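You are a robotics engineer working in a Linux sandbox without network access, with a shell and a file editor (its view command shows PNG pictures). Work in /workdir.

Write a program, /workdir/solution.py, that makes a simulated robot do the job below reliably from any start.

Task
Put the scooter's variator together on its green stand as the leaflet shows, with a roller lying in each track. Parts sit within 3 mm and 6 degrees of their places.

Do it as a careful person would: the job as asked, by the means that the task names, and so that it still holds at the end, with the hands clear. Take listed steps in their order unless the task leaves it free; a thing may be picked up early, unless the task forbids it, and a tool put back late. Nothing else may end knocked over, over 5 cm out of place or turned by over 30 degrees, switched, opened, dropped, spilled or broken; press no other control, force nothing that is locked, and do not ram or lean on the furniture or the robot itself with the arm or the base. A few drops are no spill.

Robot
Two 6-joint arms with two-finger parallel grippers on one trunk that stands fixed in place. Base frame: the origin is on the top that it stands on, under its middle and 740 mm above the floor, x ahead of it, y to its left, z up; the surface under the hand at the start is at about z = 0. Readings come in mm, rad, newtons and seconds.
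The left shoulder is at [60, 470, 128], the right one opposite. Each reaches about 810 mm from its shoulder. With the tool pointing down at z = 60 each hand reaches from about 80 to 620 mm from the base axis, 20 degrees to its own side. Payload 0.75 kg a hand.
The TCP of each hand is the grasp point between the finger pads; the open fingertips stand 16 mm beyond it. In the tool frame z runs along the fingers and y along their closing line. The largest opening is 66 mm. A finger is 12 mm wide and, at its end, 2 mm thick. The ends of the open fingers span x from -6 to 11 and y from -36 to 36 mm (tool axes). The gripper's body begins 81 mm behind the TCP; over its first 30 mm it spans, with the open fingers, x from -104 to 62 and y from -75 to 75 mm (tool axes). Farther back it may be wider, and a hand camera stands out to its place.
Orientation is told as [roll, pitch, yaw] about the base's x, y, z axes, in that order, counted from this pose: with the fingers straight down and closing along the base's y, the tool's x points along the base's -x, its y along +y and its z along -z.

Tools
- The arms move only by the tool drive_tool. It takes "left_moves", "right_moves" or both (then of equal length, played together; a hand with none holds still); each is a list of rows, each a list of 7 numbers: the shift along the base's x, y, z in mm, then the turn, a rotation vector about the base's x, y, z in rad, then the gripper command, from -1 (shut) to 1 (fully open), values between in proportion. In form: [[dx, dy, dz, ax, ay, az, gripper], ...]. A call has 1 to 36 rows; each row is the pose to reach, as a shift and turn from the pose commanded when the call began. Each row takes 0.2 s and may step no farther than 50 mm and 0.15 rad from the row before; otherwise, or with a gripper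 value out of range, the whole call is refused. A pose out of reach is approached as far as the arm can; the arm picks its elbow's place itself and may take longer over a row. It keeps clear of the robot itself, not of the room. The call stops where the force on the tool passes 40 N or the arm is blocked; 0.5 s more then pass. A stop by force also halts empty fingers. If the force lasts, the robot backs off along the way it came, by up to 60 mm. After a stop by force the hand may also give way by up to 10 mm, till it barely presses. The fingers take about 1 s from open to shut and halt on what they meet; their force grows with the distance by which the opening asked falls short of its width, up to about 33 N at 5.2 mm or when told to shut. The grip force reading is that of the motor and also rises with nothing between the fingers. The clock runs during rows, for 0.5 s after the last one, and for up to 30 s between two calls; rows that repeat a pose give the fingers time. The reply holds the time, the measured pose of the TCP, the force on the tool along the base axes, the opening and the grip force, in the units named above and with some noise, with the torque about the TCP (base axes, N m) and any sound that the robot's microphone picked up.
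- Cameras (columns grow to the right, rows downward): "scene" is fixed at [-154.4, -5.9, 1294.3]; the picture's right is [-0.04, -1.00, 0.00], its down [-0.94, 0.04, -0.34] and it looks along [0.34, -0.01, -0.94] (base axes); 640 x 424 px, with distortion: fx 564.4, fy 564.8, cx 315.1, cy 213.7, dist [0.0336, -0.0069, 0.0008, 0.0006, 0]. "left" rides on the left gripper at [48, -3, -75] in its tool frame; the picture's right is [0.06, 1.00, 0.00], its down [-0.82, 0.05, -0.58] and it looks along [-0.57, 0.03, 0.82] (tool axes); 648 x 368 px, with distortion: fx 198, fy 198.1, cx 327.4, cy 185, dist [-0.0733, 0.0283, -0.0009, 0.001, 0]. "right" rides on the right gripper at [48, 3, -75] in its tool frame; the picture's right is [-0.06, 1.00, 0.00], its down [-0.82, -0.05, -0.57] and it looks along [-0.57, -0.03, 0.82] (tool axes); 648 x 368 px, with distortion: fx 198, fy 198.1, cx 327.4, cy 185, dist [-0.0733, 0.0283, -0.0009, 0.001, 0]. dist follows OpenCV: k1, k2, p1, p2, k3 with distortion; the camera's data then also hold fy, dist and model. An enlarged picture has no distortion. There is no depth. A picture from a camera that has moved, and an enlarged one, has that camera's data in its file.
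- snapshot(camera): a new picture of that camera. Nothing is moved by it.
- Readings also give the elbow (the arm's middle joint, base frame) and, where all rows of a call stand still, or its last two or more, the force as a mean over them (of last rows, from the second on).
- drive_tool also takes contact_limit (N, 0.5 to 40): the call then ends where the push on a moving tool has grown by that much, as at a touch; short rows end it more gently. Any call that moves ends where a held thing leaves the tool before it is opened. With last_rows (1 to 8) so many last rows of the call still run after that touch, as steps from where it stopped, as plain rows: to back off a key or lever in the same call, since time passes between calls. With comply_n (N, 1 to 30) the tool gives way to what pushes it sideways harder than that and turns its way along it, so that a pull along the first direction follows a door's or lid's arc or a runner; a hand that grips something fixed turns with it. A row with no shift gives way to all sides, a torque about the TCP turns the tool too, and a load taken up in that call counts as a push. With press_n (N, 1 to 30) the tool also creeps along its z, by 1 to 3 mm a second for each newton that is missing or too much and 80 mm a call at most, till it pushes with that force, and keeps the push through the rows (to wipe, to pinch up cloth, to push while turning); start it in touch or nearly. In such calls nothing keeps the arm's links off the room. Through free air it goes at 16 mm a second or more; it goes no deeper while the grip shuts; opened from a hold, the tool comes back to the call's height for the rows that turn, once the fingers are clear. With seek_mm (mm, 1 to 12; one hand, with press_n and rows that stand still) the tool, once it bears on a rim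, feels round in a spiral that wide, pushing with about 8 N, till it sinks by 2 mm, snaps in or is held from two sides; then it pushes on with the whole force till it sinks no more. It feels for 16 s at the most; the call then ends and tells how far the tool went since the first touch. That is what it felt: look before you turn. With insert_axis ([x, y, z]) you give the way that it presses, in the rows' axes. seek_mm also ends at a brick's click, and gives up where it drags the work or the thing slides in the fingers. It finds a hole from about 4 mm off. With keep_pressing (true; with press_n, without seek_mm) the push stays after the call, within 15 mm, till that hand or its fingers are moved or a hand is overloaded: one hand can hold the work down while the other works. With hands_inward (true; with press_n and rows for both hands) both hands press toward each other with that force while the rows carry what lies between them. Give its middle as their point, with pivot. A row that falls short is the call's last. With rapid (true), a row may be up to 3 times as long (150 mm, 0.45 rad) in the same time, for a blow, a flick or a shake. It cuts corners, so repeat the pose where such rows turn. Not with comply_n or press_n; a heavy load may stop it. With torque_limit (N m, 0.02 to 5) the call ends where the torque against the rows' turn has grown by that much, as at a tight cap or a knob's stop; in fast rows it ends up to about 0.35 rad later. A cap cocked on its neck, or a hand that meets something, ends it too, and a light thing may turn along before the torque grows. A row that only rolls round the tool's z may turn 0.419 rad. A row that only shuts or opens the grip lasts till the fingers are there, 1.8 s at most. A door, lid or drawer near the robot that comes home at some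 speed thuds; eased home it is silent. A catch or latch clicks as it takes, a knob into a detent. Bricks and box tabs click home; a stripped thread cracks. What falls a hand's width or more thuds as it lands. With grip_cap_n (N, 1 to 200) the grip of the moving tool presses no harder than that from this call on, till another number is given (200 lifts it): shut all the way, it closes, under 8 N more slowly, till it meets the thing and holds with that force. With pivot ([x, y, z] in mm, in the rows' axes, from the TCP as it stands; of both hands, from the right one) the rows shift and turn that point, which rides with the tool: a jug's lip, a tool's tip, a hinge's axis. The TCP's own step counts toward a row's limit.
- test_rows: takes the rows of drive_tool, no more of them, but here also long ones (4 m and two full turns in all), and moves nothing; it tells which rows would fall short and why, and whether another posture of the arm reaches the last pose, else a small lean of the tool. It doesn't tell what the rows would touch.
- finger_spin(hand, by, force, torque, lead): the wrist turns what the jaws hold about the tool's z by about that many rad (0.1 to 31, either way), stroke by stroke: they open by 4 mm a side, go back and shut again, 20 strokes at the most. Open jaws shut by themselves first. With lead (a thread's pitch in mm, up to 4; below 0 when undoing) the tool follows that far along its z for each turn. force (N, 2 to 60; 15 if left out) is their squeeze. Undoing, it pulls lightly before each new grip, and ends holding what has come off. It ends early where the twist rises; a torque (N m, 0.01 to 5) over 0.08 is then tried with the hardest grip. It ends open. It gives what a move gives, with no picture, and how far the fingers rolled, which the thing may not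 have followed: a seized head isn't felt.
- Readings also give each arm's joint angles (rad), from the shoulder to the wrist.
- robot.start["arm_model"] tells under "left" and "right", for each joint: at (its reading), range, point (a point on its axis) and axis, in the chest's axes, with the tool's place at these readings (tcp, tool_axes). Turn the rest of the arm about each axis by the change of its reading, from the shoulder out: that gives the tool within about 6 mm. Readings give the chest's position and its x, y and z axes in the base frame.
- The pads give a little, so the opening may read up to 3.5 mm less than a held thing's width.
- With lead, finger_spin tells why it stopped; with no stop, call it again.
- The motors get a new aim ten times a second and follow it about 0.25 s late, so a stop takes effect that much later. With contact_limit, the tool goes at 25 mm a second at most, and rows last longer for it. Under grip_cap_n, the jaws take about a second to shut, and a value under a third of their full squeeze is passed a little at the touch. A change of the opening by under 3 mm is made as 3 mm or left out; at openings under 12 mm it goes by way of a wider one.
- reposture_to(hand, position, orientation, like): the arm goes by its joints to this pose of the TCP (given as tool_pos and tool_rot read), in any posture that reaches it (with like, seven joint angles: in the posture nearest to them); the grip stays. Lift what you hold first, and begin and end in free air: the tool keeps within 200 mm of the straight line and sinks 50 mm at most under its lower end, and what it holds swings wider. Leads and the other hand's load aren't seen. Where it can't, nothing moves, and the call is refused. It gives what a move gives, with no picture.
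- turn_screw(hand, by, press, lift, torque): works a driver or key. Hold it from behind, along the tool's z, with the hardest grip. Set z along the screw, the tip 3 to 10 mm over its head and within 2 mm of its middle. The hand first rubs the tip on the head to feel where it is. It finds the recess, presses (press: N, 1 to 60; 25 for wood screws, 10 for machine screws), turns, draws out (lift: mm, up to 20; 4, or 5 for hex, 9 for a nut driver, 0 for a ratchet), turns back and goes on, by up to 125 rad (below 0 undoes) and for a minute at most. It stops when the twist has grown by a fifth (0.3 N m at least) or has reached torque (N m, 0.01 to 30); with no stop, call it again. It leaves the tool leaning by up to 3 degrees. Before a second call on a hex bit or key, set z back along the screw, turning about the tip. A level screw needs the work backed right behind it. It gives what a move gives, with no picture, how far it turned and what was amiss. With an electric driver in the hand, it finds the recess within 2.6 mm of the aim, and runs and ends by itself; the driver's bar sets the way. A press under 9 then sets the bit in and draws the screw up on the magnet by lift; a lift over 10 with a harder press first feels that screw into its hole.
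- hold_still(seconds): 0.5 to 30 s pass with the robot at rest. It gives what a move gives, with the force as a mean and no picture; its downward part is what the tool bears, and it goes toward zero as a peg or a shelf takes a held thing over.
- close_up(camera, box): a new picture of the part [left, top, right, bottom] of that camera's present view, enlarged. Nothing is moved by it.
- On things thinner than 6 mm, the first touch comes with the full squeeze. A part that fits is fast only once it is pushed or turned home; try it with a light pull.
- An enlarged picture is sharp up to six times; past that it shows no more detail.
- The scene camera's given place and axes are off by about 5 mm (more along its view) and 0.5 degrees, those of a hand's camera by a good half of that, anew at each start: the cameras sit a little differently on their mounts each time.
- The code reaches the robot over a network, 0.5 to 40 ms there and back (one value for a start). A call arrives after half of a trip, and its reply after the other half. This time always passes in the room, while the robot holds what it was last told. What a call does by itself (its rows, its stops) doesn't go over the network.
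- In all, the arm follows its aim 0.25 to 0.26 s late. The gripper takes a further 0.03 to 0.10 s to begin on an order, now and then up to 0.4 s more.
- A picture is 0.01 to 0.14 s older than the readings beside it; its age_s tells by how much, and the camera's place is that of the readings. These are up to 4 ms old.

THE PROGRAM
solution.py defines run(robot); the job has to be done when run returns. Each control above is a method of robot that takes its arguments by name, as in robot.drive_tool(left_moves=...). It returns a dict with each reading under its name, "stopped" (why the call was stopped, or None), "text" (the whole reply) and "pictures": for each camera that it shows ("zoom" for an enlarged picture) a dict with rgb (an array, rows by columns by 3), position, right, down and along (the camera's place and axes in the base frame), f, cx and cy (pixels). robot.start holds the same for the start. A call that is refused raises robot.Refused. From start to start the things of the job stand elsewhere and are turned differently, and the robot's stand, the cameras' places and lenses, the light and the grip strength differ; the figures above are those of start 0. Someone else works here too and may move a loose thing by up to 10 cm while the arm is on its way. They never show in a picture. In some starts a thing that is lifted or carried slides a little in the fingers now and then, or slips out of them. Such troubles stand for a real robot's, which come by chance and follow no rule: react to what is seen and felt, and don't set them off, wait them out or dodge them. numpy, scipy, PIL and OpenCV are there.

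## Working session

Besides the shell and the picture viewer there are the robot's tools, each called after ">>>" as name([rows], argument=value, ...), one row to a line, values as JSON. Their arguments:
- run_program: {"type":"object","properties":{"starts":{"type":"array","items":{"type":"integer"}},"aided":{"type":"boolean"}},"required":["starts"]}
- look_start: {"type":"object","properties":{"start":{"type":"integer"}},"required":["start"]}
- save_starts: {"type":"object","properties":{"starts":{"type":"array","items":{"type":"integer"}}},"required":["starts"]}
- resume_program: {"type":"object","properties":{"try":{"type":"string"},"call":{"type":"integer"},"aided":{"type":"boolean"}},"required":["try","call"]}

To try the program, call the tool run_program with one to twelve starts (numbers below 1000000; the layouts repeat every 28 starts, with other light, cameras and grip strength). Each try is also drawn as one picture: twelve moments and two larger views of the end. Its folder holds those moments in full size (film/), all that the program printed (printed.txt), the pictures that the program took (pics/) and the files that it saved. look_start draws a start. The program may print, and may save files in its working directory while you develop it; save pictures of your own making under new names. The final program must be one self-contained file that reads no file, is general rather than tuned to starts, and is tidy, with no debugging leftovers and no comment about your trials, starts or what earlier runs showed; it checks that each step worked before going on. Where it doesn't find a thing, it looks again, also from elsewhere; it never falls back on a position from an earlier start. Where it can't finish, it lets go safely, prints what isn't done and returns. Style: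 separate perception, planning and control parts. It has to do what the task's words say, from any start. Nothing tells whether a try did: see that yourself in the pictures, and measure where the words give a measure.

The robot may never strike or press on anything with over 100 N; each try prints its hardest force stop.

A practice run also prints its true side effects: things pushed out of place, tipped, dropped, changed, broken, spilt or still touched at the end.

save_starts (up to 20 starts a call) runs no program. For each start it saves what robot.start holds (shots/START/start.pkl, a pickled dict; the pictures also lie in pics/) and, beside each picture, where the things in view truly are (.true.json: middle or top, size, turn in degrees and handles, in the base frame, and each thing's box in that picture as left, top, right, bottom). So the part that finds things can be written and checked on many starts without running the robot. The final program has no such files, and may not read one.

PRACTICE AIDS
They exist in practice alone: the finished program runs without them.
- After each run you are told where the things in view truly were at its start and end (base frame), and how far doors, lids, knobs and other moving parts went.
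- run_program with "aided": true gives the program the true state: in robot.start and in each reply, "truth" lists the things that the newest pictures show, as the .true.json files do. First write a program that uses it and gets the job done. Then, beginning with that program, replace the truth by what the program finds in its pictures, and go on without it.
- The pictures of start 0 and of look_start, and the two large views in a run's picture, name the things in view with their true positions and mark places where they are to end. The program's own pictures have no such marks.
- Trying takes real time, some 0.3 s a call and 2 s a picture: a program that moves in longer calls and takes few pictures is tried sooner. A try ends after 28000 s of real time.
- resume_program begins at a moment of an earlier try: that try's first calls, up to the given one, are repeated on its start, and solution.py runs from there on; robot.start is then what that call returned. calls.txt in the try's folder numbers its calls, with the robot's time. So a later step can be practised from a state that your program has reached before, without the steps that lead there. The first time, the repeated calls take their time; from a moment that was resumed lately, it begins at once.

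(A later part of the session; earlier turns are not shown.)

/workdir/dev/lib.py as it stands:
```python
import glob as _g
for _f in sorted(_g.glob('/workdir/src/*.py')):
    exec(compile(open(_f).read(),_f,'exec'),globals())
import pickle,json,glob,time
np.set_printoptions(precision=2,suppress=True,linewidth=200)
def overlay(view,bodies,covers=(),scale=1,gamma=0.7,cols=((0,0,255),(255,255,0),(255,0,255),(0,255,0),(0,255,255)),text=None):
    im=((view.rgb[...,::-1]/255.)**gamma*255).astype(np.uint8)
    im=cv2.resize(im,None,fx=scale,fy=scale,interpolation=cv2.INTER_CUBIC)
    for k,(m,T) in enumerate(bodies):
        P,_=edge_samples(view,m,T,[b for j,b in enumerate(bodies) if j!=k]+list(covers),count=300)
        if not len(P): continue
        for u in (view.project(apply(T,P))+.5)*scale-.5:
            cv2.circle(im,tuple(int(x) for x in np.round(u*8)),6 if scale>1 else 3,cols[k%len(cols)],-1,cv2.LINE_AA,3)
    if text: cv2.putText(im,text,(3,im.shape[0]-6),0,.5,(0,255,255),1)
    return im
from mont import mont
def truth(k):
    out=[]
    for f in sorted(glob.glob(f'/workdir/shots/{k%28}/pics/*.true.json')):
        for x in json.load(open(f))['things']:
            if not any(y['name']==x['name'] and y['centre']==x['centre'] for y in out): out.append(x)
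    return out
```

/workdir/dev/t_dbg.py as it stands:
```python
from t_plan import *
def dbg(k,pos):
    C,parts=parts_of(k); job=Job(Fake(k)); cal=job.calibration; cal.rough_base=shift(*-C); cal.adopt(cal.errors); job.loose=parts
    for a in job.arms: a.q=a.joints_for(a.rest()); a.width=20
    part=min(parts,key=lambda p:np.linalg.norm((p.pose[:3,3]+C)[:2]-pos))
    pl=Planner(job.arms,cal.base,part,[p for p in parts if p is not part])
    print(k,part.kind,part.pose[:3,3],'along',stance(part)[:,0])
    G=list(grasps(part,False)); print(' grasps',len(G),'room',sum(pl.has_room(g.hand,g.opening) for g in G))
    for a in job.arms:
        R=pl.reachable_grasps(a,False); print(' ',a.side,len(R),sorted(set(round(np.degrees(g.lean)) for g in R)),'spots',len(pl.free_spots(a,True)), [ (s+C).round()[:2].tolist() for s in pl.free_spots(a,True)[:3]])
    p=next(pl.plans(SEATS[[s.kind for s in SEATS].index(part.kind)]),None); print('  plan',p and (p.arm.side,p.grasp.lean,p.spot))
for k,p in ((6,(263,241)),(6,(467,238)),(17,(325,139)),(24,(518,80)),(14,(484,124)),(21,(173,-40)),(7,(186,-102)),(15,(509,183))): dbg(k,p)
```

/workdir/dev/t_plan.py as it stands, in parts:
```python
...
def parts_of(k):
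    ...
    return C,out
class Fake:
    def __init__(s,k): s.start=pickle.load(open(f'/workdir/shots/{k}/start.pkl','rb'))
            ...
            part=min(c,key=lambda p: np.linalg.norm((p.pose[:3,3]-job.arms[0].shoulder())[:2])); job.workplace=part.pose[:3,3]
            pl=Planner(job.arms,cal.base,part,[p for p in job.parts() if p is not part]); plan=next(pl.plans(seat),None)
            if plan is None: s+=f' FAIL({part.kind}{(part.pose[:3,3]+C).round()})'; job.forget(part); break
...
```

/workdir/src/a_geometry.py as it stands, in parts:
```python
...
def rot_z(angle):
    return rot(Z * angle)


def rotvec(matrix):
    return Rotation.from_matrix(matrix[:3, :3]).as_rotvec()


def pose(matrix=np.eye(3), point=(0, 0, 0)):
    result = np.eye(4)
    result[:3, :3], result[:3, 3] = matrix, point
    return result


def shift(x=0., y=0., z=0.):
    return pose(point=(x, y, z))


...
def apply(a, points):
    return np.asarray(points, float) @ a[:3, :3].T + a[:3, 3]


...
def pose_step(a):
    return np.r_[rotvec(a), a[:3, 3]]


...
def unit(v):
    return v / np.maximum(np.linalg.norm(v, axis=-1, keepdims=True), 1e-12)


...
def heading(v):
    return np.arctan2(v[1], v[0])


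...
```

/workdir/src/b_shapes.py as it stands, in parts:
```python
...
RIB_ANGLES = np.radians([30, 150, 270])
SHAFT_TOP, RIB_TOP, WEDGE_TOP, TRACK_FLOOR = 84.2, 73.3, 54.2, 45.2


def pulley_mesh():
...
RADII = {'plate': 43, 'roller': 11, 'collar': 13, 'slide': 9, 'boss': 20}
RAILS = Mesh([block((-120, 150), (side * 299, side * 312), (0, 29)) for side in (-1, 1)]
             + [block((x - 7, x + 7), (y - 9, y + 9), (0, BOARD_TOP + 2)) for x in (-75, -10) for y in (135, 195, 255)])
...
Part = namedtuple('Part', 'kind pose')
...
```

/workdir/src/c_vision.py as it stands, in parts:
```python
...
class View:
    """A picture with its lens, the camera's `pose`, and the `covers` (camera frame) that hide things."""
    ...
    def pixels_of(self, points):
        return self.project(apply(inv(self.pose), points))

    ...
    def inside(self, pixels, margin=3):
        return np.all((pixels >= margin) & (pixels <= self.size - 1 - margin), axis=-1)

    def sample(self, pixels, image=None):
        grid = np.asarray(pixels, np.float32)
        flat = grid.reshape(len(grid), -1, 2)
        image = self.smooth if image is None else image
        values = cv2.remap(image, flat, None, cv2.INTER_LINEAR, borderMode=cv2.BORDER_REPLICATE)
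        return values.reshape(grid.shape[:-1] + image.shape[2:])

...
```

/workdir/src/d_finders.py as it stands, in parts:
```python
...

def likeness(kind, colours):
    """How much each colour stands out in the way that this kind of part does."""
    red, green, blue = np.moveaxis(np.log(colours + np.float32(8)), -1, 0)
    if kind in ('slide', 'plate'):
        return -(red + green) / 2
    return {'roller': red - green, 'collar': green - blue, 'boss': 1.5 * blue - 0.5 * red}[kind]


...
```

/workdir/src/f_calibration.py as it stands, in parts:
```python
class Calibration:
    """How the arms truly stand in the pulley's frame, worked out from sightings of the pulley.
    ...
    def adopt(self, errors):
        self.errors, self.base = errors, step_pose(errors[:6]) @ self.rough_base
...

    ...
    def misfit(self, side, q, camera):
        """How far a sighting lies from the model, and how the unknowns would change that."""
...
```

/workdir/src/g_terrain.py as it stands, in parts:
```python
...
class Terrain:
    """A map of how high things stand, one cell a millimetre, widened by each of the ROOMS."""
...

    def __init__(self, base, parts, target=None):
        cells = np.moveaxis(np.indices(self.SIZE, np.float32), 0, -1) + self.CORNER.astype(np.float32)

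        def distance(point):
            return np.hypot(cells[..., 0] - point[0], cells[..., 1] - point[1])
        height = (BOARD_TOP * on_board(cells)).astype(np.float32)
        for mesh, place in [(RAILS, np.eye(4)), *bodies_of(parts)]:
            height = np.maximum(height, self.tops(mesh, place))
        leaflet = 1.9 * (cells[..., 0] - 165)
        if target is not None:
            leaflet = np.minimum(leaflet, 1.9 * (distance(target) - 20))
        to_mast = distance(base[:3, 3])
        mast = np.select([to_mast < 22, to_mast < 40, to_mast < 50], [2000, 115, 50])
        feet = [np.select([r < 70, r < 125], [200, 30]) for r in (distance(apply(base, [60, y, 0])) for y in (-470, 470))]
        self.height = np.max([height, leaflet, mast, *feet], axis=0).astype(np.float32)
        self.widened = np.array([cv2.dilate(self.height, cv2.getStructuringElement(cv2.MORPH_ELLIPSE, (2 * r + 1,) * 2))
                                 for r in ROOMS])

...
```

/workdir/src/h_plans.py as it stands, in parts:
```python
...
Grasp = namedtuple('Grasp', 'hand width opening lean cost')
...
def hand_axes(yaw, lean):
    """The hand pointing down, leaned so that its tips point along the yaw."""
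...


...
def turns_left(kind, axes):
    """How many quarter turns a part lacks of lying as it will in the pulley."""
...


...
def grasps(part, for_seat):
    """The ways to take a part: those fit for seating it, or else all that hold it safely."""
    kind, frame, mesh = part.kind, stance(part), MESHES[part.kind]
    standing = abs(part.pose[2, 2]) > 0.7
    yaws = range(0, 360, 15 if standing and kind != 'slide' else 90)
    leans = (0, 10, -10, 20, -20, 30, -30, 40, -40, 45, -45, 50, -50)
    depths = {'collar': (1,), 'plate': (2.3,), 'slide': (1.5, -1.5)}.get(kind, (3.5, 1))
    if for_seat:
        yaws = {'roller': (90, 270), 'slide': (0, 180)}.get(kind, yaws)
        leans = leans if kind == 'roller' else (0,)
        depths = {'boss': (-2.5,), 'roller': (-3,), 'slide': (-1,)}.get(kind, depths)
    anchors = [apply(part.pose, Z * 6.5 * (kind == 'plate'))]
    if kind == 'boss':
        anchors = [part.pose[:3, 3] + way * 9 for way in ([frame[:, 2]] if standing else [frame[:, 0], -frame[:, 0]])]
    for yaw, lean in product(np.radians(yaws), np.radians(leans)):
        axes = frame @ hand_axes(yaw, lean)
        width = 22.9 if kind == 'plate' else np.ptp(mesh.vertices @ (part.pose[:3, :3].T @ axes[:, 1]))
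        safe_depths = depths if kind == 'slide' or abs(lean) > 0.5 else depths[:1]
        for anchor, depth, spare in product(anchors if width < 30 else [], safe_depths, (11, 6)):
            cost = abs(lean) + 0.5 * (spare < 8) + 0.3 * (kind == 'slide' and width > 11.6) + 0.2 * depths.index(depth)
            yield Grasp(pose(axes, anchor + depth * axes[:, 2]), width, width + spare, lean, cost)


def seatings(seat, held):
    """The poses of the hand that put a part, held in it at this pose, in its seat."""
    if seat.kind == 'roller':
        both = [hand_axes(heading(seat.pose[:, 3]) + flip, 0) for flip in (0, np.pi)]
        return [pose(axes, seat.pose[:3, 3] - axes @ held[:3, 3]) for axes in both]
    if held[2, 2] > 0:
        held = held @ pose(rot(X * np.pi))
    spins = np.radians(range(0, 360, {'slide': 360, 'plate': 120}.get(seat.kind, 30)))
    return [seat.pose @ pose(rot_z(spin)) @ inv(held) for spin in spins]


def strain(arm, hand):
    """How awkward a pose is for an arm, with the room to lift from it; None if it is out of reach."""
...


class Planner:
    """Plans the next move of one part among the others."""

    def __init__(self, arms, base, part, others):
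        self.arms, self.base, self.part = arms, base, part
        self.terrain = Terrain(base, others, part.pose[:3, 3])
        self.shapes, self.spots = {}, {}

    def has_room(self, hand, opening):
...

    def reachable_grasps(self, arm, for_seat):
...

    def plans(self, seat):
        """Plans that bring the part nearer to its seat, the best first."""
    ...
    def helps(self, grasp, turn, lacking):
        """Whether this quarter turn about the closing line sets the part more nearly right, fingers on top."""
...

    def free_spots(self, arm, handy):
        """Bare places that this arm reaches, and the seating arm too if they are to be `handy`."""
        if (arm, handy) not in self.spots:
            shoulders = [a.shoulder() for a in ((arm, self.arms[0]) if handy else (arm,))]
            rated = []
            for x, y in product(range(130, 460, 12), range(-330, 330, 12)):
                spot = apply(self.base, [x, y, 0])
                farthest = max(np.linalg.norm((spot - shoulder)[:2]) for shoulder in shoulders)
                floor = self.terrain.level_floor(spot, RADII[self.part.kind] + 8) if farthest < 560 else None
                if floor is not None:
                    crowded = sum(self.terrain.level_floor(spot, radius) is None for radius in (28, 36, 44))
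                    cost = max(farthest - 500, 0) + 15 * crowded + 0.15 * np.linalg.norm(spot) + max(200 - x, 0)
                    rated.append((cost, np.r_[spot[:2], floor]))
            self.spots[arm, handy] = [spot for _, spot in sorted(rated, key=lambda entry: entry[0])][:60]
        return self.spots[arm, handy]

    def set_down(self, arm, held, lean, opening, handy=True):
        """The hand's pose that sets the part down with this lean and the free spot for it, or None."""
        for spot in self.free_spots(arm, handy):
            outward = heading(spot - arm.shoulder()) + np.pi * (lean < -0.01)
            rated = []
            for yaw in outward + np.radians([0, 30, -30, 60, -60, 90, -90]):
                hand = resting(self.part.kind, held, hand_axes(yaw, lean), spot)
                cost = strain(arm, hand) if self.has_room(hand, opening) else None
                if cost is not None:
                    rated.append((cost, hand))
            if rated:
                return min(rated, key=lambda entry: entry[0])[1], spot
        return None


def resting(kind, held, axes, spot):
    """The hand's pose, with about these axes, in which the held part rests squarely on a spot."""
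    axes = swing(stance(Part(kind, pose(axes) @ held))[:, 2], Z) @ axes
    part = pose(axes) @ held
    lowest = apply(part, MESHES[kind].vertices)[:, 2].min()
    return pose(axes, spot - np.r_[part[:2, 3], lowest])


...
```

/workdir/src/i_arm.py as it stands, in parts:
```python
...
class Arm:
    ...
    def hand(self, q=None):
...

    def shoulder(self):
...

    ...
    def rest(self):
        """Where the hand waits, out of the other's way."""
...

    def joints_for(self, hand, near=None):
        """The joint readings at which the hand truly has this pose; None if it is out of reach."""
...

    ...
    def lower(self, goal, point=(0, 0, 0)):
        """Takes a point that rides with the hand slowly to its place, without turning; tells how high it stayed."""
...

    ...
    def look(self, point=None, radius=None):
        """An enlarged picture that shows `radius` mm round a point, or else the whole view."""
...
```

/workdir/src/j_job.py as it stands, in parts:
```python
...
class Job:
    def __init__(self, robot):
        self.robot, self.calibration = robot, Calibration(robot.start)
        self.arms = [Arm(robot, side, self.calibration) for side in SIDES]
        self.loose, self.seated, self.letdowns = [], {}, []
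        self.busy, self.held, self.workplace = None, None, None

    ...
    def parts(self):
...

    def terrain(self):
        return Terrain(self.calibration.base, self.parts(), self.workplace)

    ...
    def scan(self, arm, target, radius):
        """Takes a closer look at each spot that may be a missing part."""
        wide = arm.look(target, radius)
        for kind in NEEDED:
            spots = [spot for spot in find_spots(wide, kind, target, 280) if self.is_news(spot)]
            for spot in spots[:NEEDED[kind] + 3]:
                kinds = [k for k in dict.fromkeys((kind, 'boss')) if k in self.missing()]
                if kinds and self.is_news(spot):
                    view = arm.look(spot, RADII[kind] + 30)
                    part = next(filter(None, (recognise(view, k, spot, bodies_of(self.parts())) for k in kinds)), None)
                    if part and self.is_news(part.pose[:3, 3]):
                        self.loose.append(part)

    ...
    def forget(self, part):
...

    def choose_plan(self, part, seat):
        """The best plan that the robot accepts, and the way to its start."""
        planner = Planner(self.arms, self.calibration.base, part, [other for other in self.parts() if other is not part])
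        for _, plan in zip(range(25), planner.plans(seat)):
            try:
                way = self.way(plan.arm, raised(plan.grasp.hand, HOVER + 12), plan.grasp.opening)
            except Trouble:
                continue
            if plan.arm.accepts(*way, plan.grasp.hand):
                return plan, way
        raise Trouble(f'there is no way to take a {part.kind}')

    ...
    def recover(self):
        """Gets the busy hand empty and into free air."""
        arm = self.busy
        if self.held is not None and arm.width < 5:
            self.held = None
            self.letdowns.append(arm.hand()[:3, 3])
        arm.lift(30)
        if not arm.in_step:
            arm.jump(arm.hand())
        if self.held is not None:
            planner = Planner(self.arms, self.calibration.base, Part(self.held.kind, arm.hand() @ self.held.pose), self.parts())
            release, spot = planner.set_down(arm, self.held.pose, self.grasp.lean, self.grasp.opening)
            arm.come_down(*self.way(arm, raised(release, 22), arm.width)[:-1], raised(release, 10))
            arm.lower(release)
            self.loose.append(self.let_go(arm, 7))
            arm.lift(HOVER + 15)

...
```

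View /tmp/a.png

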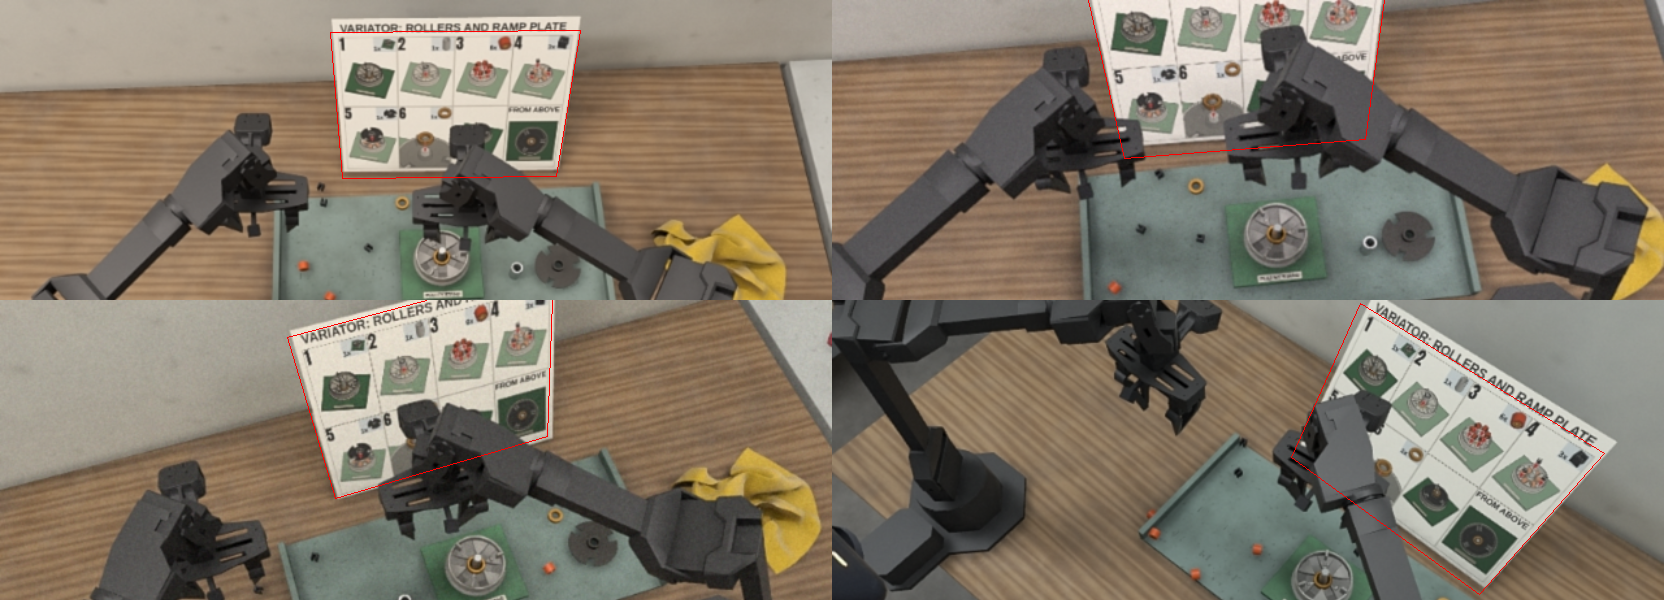

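```bash
cd /workdir; python - <<'E'
s=open('src/b_shapes.py').read()
s=s.replace("SHAFT_TOP, RIB_TOP, WEDGE_TOP, TRACK_FLOOR = 84.2, 73.3, 54.2, 45.2\n","SHAFT_TOP, RIB_TOP, WEDGE_TOP, TRACK_FLOOR = 84.2, 73.3, 54.2, 45.2\nLEAFLET_WIDTH, LEAFLET_SLOPE = 420., 1.75\n")
s=s.replace("side * 299, side * 312","side * 299, side * 311")
open('src/b_shapes.py','w').write(s)
s=open('src/d_finders.py').read()
s=s.replace('''def likeness(kind''','''def find_leaflet(view):
    """The pose of the middle of the leaflet's foot, from the step in brightness along its rim; None if unclear."""
    half, up = LEAFLET_WIDTH / 2, unit(np.array([1, 0, LEAFLET_SLOPE]))
    rim = [(Y * y, up, -X) for y in np.linspace(-half + 8, half - 8, 24)]
    rim += [(Y * half * side + up * s, -side * Y, side * Y) for side in (-1, 1) for s in np.linspace(8, 150, 10)]
    probes = np.array([[point + 4 * inward, point + 4 * outward] for point, inward, outward in rim])
    shifts = np.array(list(product(range(150, 240, 3), range(-100, 101, 3), [0])))
    whiteness, best = np.log(view.rgb[..., 2] + np.float32(8)), (3., None)
    for turn in np.radians(np.arange(-8, 8.1, 1.6)):
        pixels = view.pixels_of(probes @ rot_z(turn).T + shifts[:, None, None])
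        values = view.sample(pixels, whiteness)
        scores = np.sum(np.clip(values[..., 0] - values[..., 1], -0.6, 0.6) * view.inside(pixels).all(-1), axis=1)
        if scores.max() > best[0]:
            best = scores.max(), pose(rot_z(turn), shifts[scores.argmax()])
    return best[1]


def likeness(kind''')
open('src/d_finders.py','w').write(s)
s=open('src/g_terrain.py').read()
s=s.replace("def __init__(self, base, parts, target=None):","def __init__(self, base, leaflet, parts):")
old=s[s.index("        leaflet = 1.9"):s.index("        to_mast")]
s=s.replace(old,'''        foot, half = (shift(165), 280) if leaflet is None else (leaflet, LEAFLET_WIDTH / 2 + 3)
        behind, beside = np.moveaxis((cells - foot[:2, 3]) @ foot[:2, :2], -1, 0)
        card = LEAFLET_SLOPE * (behind + 3) * (np.abs(beside) < half)
''').replace("[height, leaflet, mast","[height, card, mast")
open('src/g_terrain.py','w').write(s)
s=open('src/h_plans.py').read()
s=s.replace('''    def __init__(self, arms, base, part, others):
        self.arms, self.base, self.part = arms, base, part
        self.terrain = Terrain(base, others, part.pose[:3, 3])
''','''    def __init__(self, arms, terrain, part):
        self.arms, self.terrain, self.part = arms, terrain, part
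''').replace("apply(self.base, [x, y, 0])","apply(arm.calibration.base, [x, y, 0])")
old=s[s.index("        for anchor, depth, spare in"):s.index("def seatings")]
s=s.replace(old,'''        flat_faces = kind == 'slide' or abs(axes[:, 1] @ part.pose[:3, 2]) > 0.7
        play = (0, 3.5, -3.5) if not for_seat and (flat_faces or not standing) else (0,)
        for anchor, depth, aside, spare in product(anchors if width < 30 else [], safe_depths, play, (11, 6)):
            cost = (abs(lean) + 0.5 * (spare < 8) + 0.3 * (kind == 'slide' and width > 11.6)
                    + 0.2 * depths.index(depth) + 0.1 * abs(aside))
            tips = anchor + depth * axes[:, 2] + aside * np.cross(axes[:, 1], frame[:, 2])
            yield Grasp(pose(axes, tips), width, width + spare, lean, cost)


''')
open('src/h_plans.py','w').write(s)
s=open('src/j_job.py').read()
s=s.replace('''    def terrain(self):
        return Terrain(self.calibration.base, self.parts(), self.workplace)''','''    def terrain(self, without=None):
        return Terrain(self.calibration.base, self.leaflet, [part for part in self.parts() if part is not without])''')
s=s.replace("self.busy, self.held, self.workplace = None, None, None","self.leaflet = self.busy = self.held = self.workplace = None")
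s=s.replace("Planner(self.arms, self.calibration.base, part, [other for other in self.parts() if other is not part])","Planner(self.arms, self.terrain(part), part)")
s=s.replace("Planner(self.arms, self.calibration.base, Part(self.held.kind, arm.hand() @ self.held.pose), self.parts())","Planner(self.arms, self.terrain(), Part(self.held.kind, arm.hand() @ self.held.pose))")
s=s.replace('''        wide = arm.look(target, radius)
''','''        if self.leaflet is None and arm is self.arms[1]:
            self.leaflet = find_leaflet(arm.look())
        wide = arm.look(target, radius)
''')
open('src/j_job.py','w').write(s)
s=open('dev/t_plan.py').read()
s=s.replace("job.loose=parts\n","job.loose=parts; job.leaflet=leaf(k,C)\n").replace("Planner(job.arms,cal.base,part,[p for p in job.parts() if p is not part])","Planner(job.arms,job.terrain(part),part)")
s=s.replace("class Fake","""def leaf(k,C):
    lf=[x for x in truth(k) if x['name']=='leaflet']
    return pose(rot_z(np.radians(lf[0]['yaw']+90)),np.array(lf[0]['centre'])*[1,1,0]-C)@shift(-96.5) if lf else shift(185,-20)
class Fake""")
open('dev/t_plan.py','w').write(s)
s=open('dev/t_dbg.py').read()
s=s.replace("job.loose=parts\n","job.loose=parts; job.leaflet=leaf(k,C)\n").replace("Planner(job.arms,cal.base,part,[p for p in parts if p is not part])","Planner(job.arms,job.terrain(part),part)")
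open('dev/t_dbg.py','w').write(s)
E
cd dev; cat > t_leaf.py <<'E'
from t_plan import *
for k in (27,18,0,14,21,10):
    d=pickle.load(open(f'../runs/012_start{k}/log.pkl','rb')); T=leaf(k,d['C'])
    for i in (0,3):
        t=time.time(); f=find_leaflet(View(d['survey'][i][0])); print(k,i,T[:2,3],np.degrees(rotvec(T))[2].round(),None if f is None else (f[:2,3],np.degrees(rotvec(f))[2].round()),round(time.time()-t,1))
E
export OMP_NUM_THREADS=1; python t_leaf.py;  (python t_plan.py $(seq 0 2 27) > /tmp/p0.txt 2>&1 &  python t_plan.py $(seq 1 2 27) > /tmp/p1.txt 2>&1; wait); cat /tmp/p0.txt /tmp/p1.txt | sort -n
```

```text
27 0 [186.63 -16.05] 3.0 (array([192.,  -1.]), np.float64(3.0)) 0.3
27 3 [186.63 -16.05] 3.0 (array([177., -13.]), np.float64(-2.0)) 0.3
18 0 [189.56  -9.63] -2.0 (array([189.,  -7.]), np.float64(-3.0)) 0.3
18 3 [189.56  -9.63] -2.0 None 0.3
0 0 [197.56 -30.63] -2.0 (array([201.,   5.]), np.float64(-3.0)) 0.3
0 3 [197.56 -30.63] -2.0 (array([204., -28.]), np.float64(-2.0)) 0.3
14 0 [191.63 -27.05] 3.0 (array([192., -25.]), np.float64(2.0)) 0.3
14 3 [191.63 -27.05] 3.0 (array([213., -28.]), np.float64(8.0)) 0.3
21 0 [189.87 -25.59] -5.0 (array([189., -16.]), np.float64(-8.0)) 0.3
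21 3 [189.87 -25.59] -5.0 (array([228., -25.]), np.float64(5.0)) 0.3
10 0 [185. -20.] 0.0 (array([177., -22.]), np.float64(-3.0)) 0.3
10 3 [185. -20.] 0.0 (array([177.,  20.]), np.float64(0.0)) 0.3
0: b r r r r+20 L r r+45 R+10 s L s L+10 s p R+10 c | 17s
1: b r-20 r r r r-20 r+40 s L+10 s R+40 s p c | 12s
2: b r r+30 r-30 r+20 r+40 r+40 s L s L s p R+10 c | 14s
3: b r r r r r+10 r+10 s L-10 s L s p c | 11s
4: b r r r r r-40n r+30 s L s L s p c | 13s
5: b r r r r R+45 r r-45 s R+10 s L s p c | 16s
6: b r r r+40 r+30 r+40 L-20 r R-20 s L s L-40 s p c | 13s
7: b r r R-40 r r r+10 r+20 s s L-10 s p c | 11s
8: b r r-30 r r+20 r+30 L r s L s L+10 s p c | 13s
9: b r r r+20 r+30 L-10 r L r L s L+20 s L s p c | 15s
10: b R-40 r r R-40 r r+45 L r L-30n r L+10 s L s L-20 s p c | 21s
11: b r r r r+20 r+10 R+10 r s L+20 s L s p c | 14s
12: b r-20 L-40 r r r L r L r s L s L s p c | 19s
13: b r R-40 r r r+20 L r r+40 s L s L s p c | 17s
14: b r r r r+10 r+30 r+40n R+10 s L R-40 s L s p c | 15s
15: b r r r r+10 r+20 r+20 s L s L+10 s p c | 11s
16: b r r r R-10 r r+10 L r s L s L s p c | 14s
17: b r r r r r+20 L+20 r s L s L s p c | 13s
18: b r r r r r-10 L-20 r R-10 R R R R R R R R R R R R R R p c | 29s
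19: b r r r+10 r+20 L r L r s L s L s p c | 14s
20: R+20 b r r+20 L-30 r r+10 L r L-10 r s L s L s p c | 18s
21: R+40 b r r R+45 r r r+30 R+40 r s L s L s p c | 18s
22: R-40 b r r r r r+10 r+20 s R+20 s L s p c | 15s
23: R-40 b r r r+20 r R+45 r L r s L s L-20 s p R+10 c | 20s
24: b r r r r r+10 r+20 s L+10 s L s p c | 11s
25: b r+20 r r+40 r-10 r+40 L r s L s L s p c | 14s
26: b r R-40 r r r r+30 L+20 r s L s L s p c | 14s
27: R-40 b r r R-30 r r R+45 r r+30 R+10 s L-40 s L s p c | 20s
```

```bash
cd /workdir; ls runs/012_start0 runs/012_start0/pics | head -30; head -12 runs/012_start0/calls.txt; du -sh runs; df -h /workdir | tail -1
python - <<'E'
s=open('src/h_plans.py').read()
old=s[s.index("    def set_down"):s.index("def resting")]
s=s.replace(old,'''    def set_down(self, arm, held, lean, opening, handy=True):
        """The hand's pose that sets the part down with this lean and the free spot for it, or None."""
        kind = self.part.kind
        for spot in self.free_spots(arm, handy):
            rated = []
            for yaw in heading(spot - arm.shoulder()) + np.radians(range(0, 360, 30)):
                hand = resting(kind, held, hand_axes(yaw, lean), spot)
                cost = strain(arm, hand) if self.has_room(hand, opening) else None
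                if cost is not None:
                    after = hand @ held
                    pointing_away = after[:3, 2] @ unit(spot - self.arms[0].shoulder())
                    rated.append((cost + pointing_away * (turns_left(kind, after) == 1), hand))
            if rated:
                return min(rated, key=lambda entry: entry[0])[1], spot
        return None


''')
open('src/h_plans.py','w').write(s)
E
cat > dev/tail.py <<'E'


# ================= DEV TAIL =================
import time as _t, pickle as _p, traceback as _tb, sys as _sys
np.set_printoptions(precision=2, suppress=True, linewidth=220)
_LOG = {'t0': _t.time(), 'n': 0, 'time': 0, 'rec': []}
def _log(*a):
    with open('log.txt', 'a') as f: f.write('%3d %5.0f ' % (_LOG['n'], _LOG['time']) + ' '.join(str(x) for x in a) + '\n')
class _Spy:
    def __init__(s, r): s._r = r; s.start = r.start; s.Refused = r.Refused
    def __getattr__(s, n):
        f = getattr(s._r, n)
        def g(**k):
            _LOG['n'] += 1
            r = f(**k)
            _LOG['time'] = r.get('time_s', _LOG['time']); _LOG['last'] = r
            if r.get('stopped'): _log('STOPPED', r['stopped'])
            if n == 'test_rows' and 'every row is in reach' not in r['text']: _log('test_rows', r['text'][:300].replace('\n', ' | '), list(r))
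            snd = [l for l in r.get('text', '').split('\n') if 'sound' in l.lower() or 'heard' in l.lower()]
            if snd: _log('SOUND', snd)
            return r
        return g
def _vw(v): return dict(n=v.n, pose=v.pose, f=v.f, centre=v.centre, dist=v.dist, width=v.width, hic=v.covers[0][1])
def _wrap(owner, name, after):
    f = getattr(owner, name) if isinstance(owner, type) else owner[name]
    def g(*a, **k):
        r = f(*a, **k); after(r, *a, **k); return r
    setattr(owner, name, g) if isinstance(owner, type) else owner.__setitem__(name, g)
def _d(a): return np.degrees(a)
def _parts(o): return [(next((k for k, m in MESHES.items() if m is b[0]), 'pulley'), b[1]) for b in o]
def _look(v, arm, *a): v.n = _LOG['n']; v.width = arm.width
_wrap(Arm, 'look', _look)
def _rec(r, v, kind, spot, others=(), known=None):
    _LOG['rec'].append(dict(op='rec', view=_vw(v), kind=kind, spot=spot, known=known, out=r and r.pose, others=_parts(others)))
    _log('rec', kind, spot.round(), '->', None if r is None else (str(r.pose[:3, 3]) + ' z' + str(r.pose[:3, 2]) + ' yaw %.0f' % _d(heading(r.pose[:, 0]))), 'fit %.2f %d' % _LOG.get('fit', (0, 0)))
_wrap(globals(), 'recognise', _rec)
_wrap(globals(), 'is_part', lambda r, v, kind, fit: _LOG.__setitem__('fit', (fit.score, fit.count)))
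def _held(r, v, kind, hand, exp):
    _LOG['rec'].append(dict(op='held', view=_vw(v), kind=kind, hand=hand, exp=exp, out=None if r is None else hand @ r))
    _log('held', kind, None if r is None else (str(r[:3, 3]) + ' d' + str(r[:3, 3] - exp[:3, 3]) + ' turn' + str(_d(rotvec(r @ inv(exp))))), 'w', v.width, 'best %.2f' % max(_LOG['m'][-(2 if kind == 'roller' else 6):]))
_wrap(globals(), 'find_held', _held)
_wrap(globals(), 'match', lambda r, *a, **k: (_LOG.setdefault('m', []).append(r.score), _LOG.__setitem__('mf', r)))
def _seated(r, v, seat, others):
    f = _LOG['mf']; _LOG['rec'].append(dict(op='seat', view=_vw(v), kind=seat.kind, seat=seat.pose, out=f.pose if r is None else r, ok=r is not None, others=_parts(others)))
    p = f.pose if r is None else r
    _log('seat', seat.kind, r is not None, pose_step(inv(seat.pose) @ p)[3:], _d(rotvec(inv(seat.pose) @ p)), 'best %.2f n %d' % (max(_LOG['m'][-2:]), f.count))
_wrap(globals(), 'find_seated', _seated)
def _leaf(r, v): _LOG['rec'].append(dict(op='leaf', view=_vw(v), out=r)); _log('leaflet', None if r is None else (r[:2, 3], _d(rotvec(r))[2]))
_wrap(globals(), 'find_leaflet', _leaf)
_wrap(globals(), 'find_fingers', lambda r, *a: _log('fingers %.2f' % r.score, inv(r.pose)[:3, 3]))
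def _sight(r, job, arm, v, fit):
    _LOG['rec'].append(dict(op='sight', view=_vw(v), kind='pulley', out=fit.pose))
    res = job.calibration.misfit(*job.calibration.sightings[-1])[0] * Calibration.NOISE if r else None
    _log('sight', arm.side, r, '%.2f %d' % (fit.score, fit.count), 'miss', apply(fit.pose, [0, 0, 60]) - [0, 0, 60], _d(rotvec(fit.pose)), 'left', None if res is None else res[3:])
_wrap(Job, 'take_sighting', _sight)
def _plan(r, job, part, seat):
    p = r[0]; _log('PLAN', part.kind, p.arm.side, 'lean %.0f open %.0f cost %.2f' % (_d(p.grasp.lean), p.grasp.opening, p.grasp.cost), 'tips', p.grasp.hand[:3, 3], 'spot', p.spot, 'way', len(r[1]))
_wrap(Job, 'choose_plan', _plan)
_wrap(Arm, 'come_down', lambda r, arm, *g: _log(' down', arm.hand()[:3, 3] - g[-1][:3, 3], 'bias', (arm.bias * 1000).round(1)))
_wrap(Arm, 'align', lambda r, arm, g, p, tol: _log(' align', apply(arm.hand(), p) - apply(g, p), _d(rotvec(arm.hand() @ inv(g)))))
_wrap(Arm, 'lower', lambda r, arm, g, p=(0, 0, 0): _log(' lower', apply(arm.hand(), p) - apply(g, p), 'tips z %.1f' % arm.hand()[2, 3], 'F', _LOG['last'][arm.side + '_force']))
_wrap(Arm, 'grip', lambda r, arm, o: _log(' grip %.1f -> %.1f' % (o, arm.width)))
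_print = print
def print(*a): _log('PRINT', *a); _print(*a)
_run = run
def run(robot):
    try: _run(_Spy(robot))
    except Exception: _log(_tb.format_exc()); _print(_tb.format_exc()[-700:])
    _p.dump(_LOG['rec'], open('rec.pkl', 'wb')); _log('END real %.0f' % (_t.time() - _LOG['t0']))
E
cat > dev/build.py <<'E'
import glob,sys
src='\n\n'.join(open(f).read().rstrip('\n')+'\n' for f in sorted(glob.glob('/workdir/src/*.py')))
if 'final' not in sys.argv: src+=open('/workdir/dev/tail.py').read()
for a in sys.argv[1:]:
    if a.endswith('.py'): src+=open(a).read()
open('/workdir/solution.py','w').write(src); compile(src,'solution.py','exec'); print(src.count('\n'),'lines')
E
python dev/build.py; cd dev; OMP_NUM_THREADS=1 python t_plan.py 18 18 27 14
```

```text
runs/012_start0:
calls.txt
film
film.png
log.pkl
pics
printed.txt
solution.py

runs/012_start0/pics:
000_left.json
000_left.png
000_right.json
000_right.png
000_scene.json
000_scene.png
003_zoom.json
003_zoom.png
004_zoom.json
004_zoom.png
005_right.json
005_right.png
006_zoom.json
006_zoom.png
009_zoom.json
009_zoom.png
011_zoom.json
011_zoom.png
014_zoom.json
014_zoom.png
1 1.5 s reposture_to
2 2.4 s reposture_to
3 2.4 s close_up
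4 2.6 s close_up
5 2.8 s snapshot
6 2.8 s close_up
7 6.6 s drive_tool
8 6.6 s close_up
9 10.1 s drive_tool
10 10.1 s close_up
11 17.1 s drive_tool
12 17.1 s close_up
490M	runs
/dev/vda        252G  2.0G   80G   3% /
1624 lines
18: b r r r r r-10 L-20 r R+20 R R R R R R R R R R R R R R p c | 55s
18: b r r r r r-10 L-20 r R+20 R R R R R R R R R R R R R R p c | 56s
27: R-40 b r r R-30 r r R+45 r r+30 R+10 s L+45 s L s p c | 19s
14: b r r r r+10 r+30 r+40n R+10 s L+10 R+45 s L s p c | 15s
```

```bash
cd /workdir/dev; cat > t_dbg2.py <<'E'
from t_plan import *
k=18
C,parts=parts_of(k); job=Job(Fake(k)); cal=job.calibration; cal.rough_base=shift(*-C); cal.adopt(cal.errors); job.loose=[p for p in parts if p.kind in('slide','plate','collar')]; job.leaflet=leaf(k,C)
for a in job.arms: a.q=a.joints_for(a.rest()); a.width=20
part=[p for p in parts if p.kind=='slide' and turns_left('slide',p.pose)][0]
for n in range(3):
    pl=Planner(job.arms,job.terrain(part),part); print(part.pose[:3,3],part.pose[:3,2])
    R=pl.reachable_grasps(job.arms[0],False); print(sorted(set((round(np.degrees(g.lean)),round(np.degrees(t))) for g in R for t in(-np.pi/2,np.pi/2) if pl.helps(g,t,1))))
    p=next(pl.plans(SEATS[7])); print(p.arm.side,np.degrees(p.grasp.lean),p.spot); job.forget(part)
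    part=Part('slide',p.release@inv(p.grasp.hand)@part.pose); job.loose.append(part)
E
OMP_NUM_THREADS=1 python t_dbg2.py
```

```text
[167.  94.   6.] [ 0.8  -0.59  0.  ]
[]
right -10.0 [  -3.  -126.     9.2]
[  -3.   -126.     15.25] [-0.85 -0.53 -0.  ]
[(40, 90)]
right 0.0 [  -3.  -126.     9.2]
[  -3.   -126.     15.25] [-0.85 -0.53 -0.  ]
[(40, 90)]
right 0.0 [  -3.  -126.     9.2]
```

>>> run_program(starts=[3,0])

```text
start 3: the program ran to its end; ended at 241 s after 168 calls; force stops 0; side effects: none; picture: runs/013_start3/film.png
truly, at the start (base frame, mm): pulley boss middle [149.0, -111.0, 19.0], turned -71.0 degrees; roller weight middle [282.0, -313.0, 18.0], turned 131.0 degrees; roller weight middle [190.0, -1.0, 9.0], turned -121.0 degrees; roller weight middle [284.0, 82.0, 18.0], turned -153.0 degrees; roller weight middle [226.0, -121.0, 18.0], turned -137.0 degrees; roller weight middle [223.0, -228.0, 18.0], turned 148.0 degrees; roller weight middle [207.0, 85.0, 18.0], turned -60.0 degrees; slide piece middle [440.0, -68.0, 17.0], turned -167.0 degrees; slide piece middle [455.0, 84.0, 17.0], turned 25.0 degrees; slide piece middle [362.0, 99.0, 17.0], turned 42.0 degrees; ramp plate middle [310.0, -395.0, 23.0], turned -90.0 degrees; thrust collar middle [445.0, -103.0, 13.0], turned -6.0 degrees; variator pulley middle [325.0, -180.0, 47.0], turned -90.0 degrees; variator job board middle [340.0, -180.0, 15.0], turned -90.0 degrees; leaflet middle [619.0, -142.0, 133.0], turned -88.0 degrees
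truly, at the end (base frame, mm): pulley boss middle [325.0, -180.0, 44.0], turned -99.0 degrees; roller weight middle [282.0, -313.0, 18.0], turned 131.0 degrees; roller weight middle [312.0, -159.0, 54.0], turned -60.0 degrees; roller weight middle [284.0, 82.0, 18.0], turned -153.0 degrees; roller weight middle [337.0, -159.0, 54.0], turned -120.0 degrees; roller weight middle [350.0, -180.0, 54.0], turned 180.0 degrees; roller weight middle [207.0, 85.0, 18.0], turned -60.0 degrees; slide piece middle [440.0, -68.0, 17.0], turned -167.0 degrees; slide piece middle [455.0, 84.0, 17.0], turned 25.0 degrees; slide piece middle [362.0, 99.0, 17.0], turned 42.0 degrees; ramp plate middle [310.0, -395.0, 23.0], turned -90.0 degrees; thrust collar middle [445.0, -103.0, 13.0], turned -5.0 degrees; variator pulley middle [325.0, -180.0, 47.0], turned -90.0 degrees; variator job board middle [340.0, -180.0, 15.0], turned -90.0 degrees; yellow cloth middle [304.0, -678.0, 20.0], its own corners [[371.0, -580.0, 1.0], [299.0, -641.0, 1.0], [166.0, -679.0, 1.0], [406.0, -753.0, 1.0]], 32% lying open; leaflet middle [619.0, -142.0, 133.0], turned -88.0 degrees
Setback: a roller is not where it was
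Setback: the fingers missed a roller
Setback: a roller is not where it was
Setback: a roller is not where it was
Not done: a pose is out of the right arm's reach

start 0: the program ran to its end; ended at 91 s after 76 calls; force stops 0; side effects: none; picture: runs/013_start0/film.png
truly, at the start (base frame, mm): pulley boss middle [300.0, -215.0, 28.0], turned -115.0 degrees; roller weight middle [125.0, -47.0, 9.0], turned -105.0 degrees; roller weight middle [213.0, -59.0, 18.0], turned 28.0 degrees; roller weight middle [228.0, 179.0, 18.0], turned -172.0 degrees; roller weight middle [268.0, 127.0, 18.0], turned 58.0 degrees; roller weight middle [210.0, -126.0, 18.0], turned 79.0 degrees; roller weight middle [331.0, 175.0, 18.0], turned -84.0 degrees; slide piece middle [363.0, 54.0, 17.0], turned -132.0 degrees; slide piece middle [498.0, 144.0, 8.0], turned 158.0 degrees; slide piece middle [460.0, 137.0, 17.0], turned -14.0 degrees; ramp plate middle [310.0, -295.0, 23.0], turned -90.0 degrees; thrust collar middle [453.0, -13.0, 13.0], turned -127.0 degrees; variator pulley middle [325.0, -80.0, 47.0], turned -90.0 degrees; variator job board middle [340.0, -80.0, 15.0], turned -90.0 degrees; leaflet middle [619.0, -114.0, 133.0], turned -92.0 degrees
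truly, at the end (base frame, mm): pulley boss middle [300.0, -215.0, 28.0], turned -115.0 degrees; roller weight middle [125.0, -47.0, 9.0], turned -105.0 degrees; roller weight middle [213.0, -59.0, 18.0], turned 28.0 degrees; roller weight middle [228.0, 179.0, 18.0], turned -172.0 degrees; roller weight middle [268.0, 127.0, 18.0], turned 58.0 degrees; roller weight middle [210.0, -126.0, 18.0], turned 79.0 degrees; roller weight middle [331.0, 175.0, 18.0], turned -84.0 degrees; slide piece middle [363.0, 54.0, 17.0], turned -132.0 degrees; slide piece middle [498.0, 144.0, 8.0], turned 158.0 degrees; slide piece middle [460.0, 137.0, 17.0], turned -14.0 degrees; ramp plate middle [310.0, -295.0, 23.0], turned -90.0 degrees; thrust collar middle [453.0, -13.0, 13.0], turned -127.0 degrees; yellow cloth middle [304.0, -577.0, 20.0], its own corners [[372.0, -480.0, 1.0], [299.0, -541.0, 1.0], [166.0, -579.0, 1.0], [406.0, -653.0, 1.0]], 32% lying open; variator pulley middle [325.0, -80.0, 47.0], turned -90.0 degrees; variator job board middle [340.0, -80.0, 15.0], turned -90.0 degrees
Setback: a boss is not where it was
Setback: a boss is not where it was
Setback: there is no way to take a boss
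Setback: there is no way to take a boss
Setback: there is no way to take a boss
Not done: there is no way to take a boss
```

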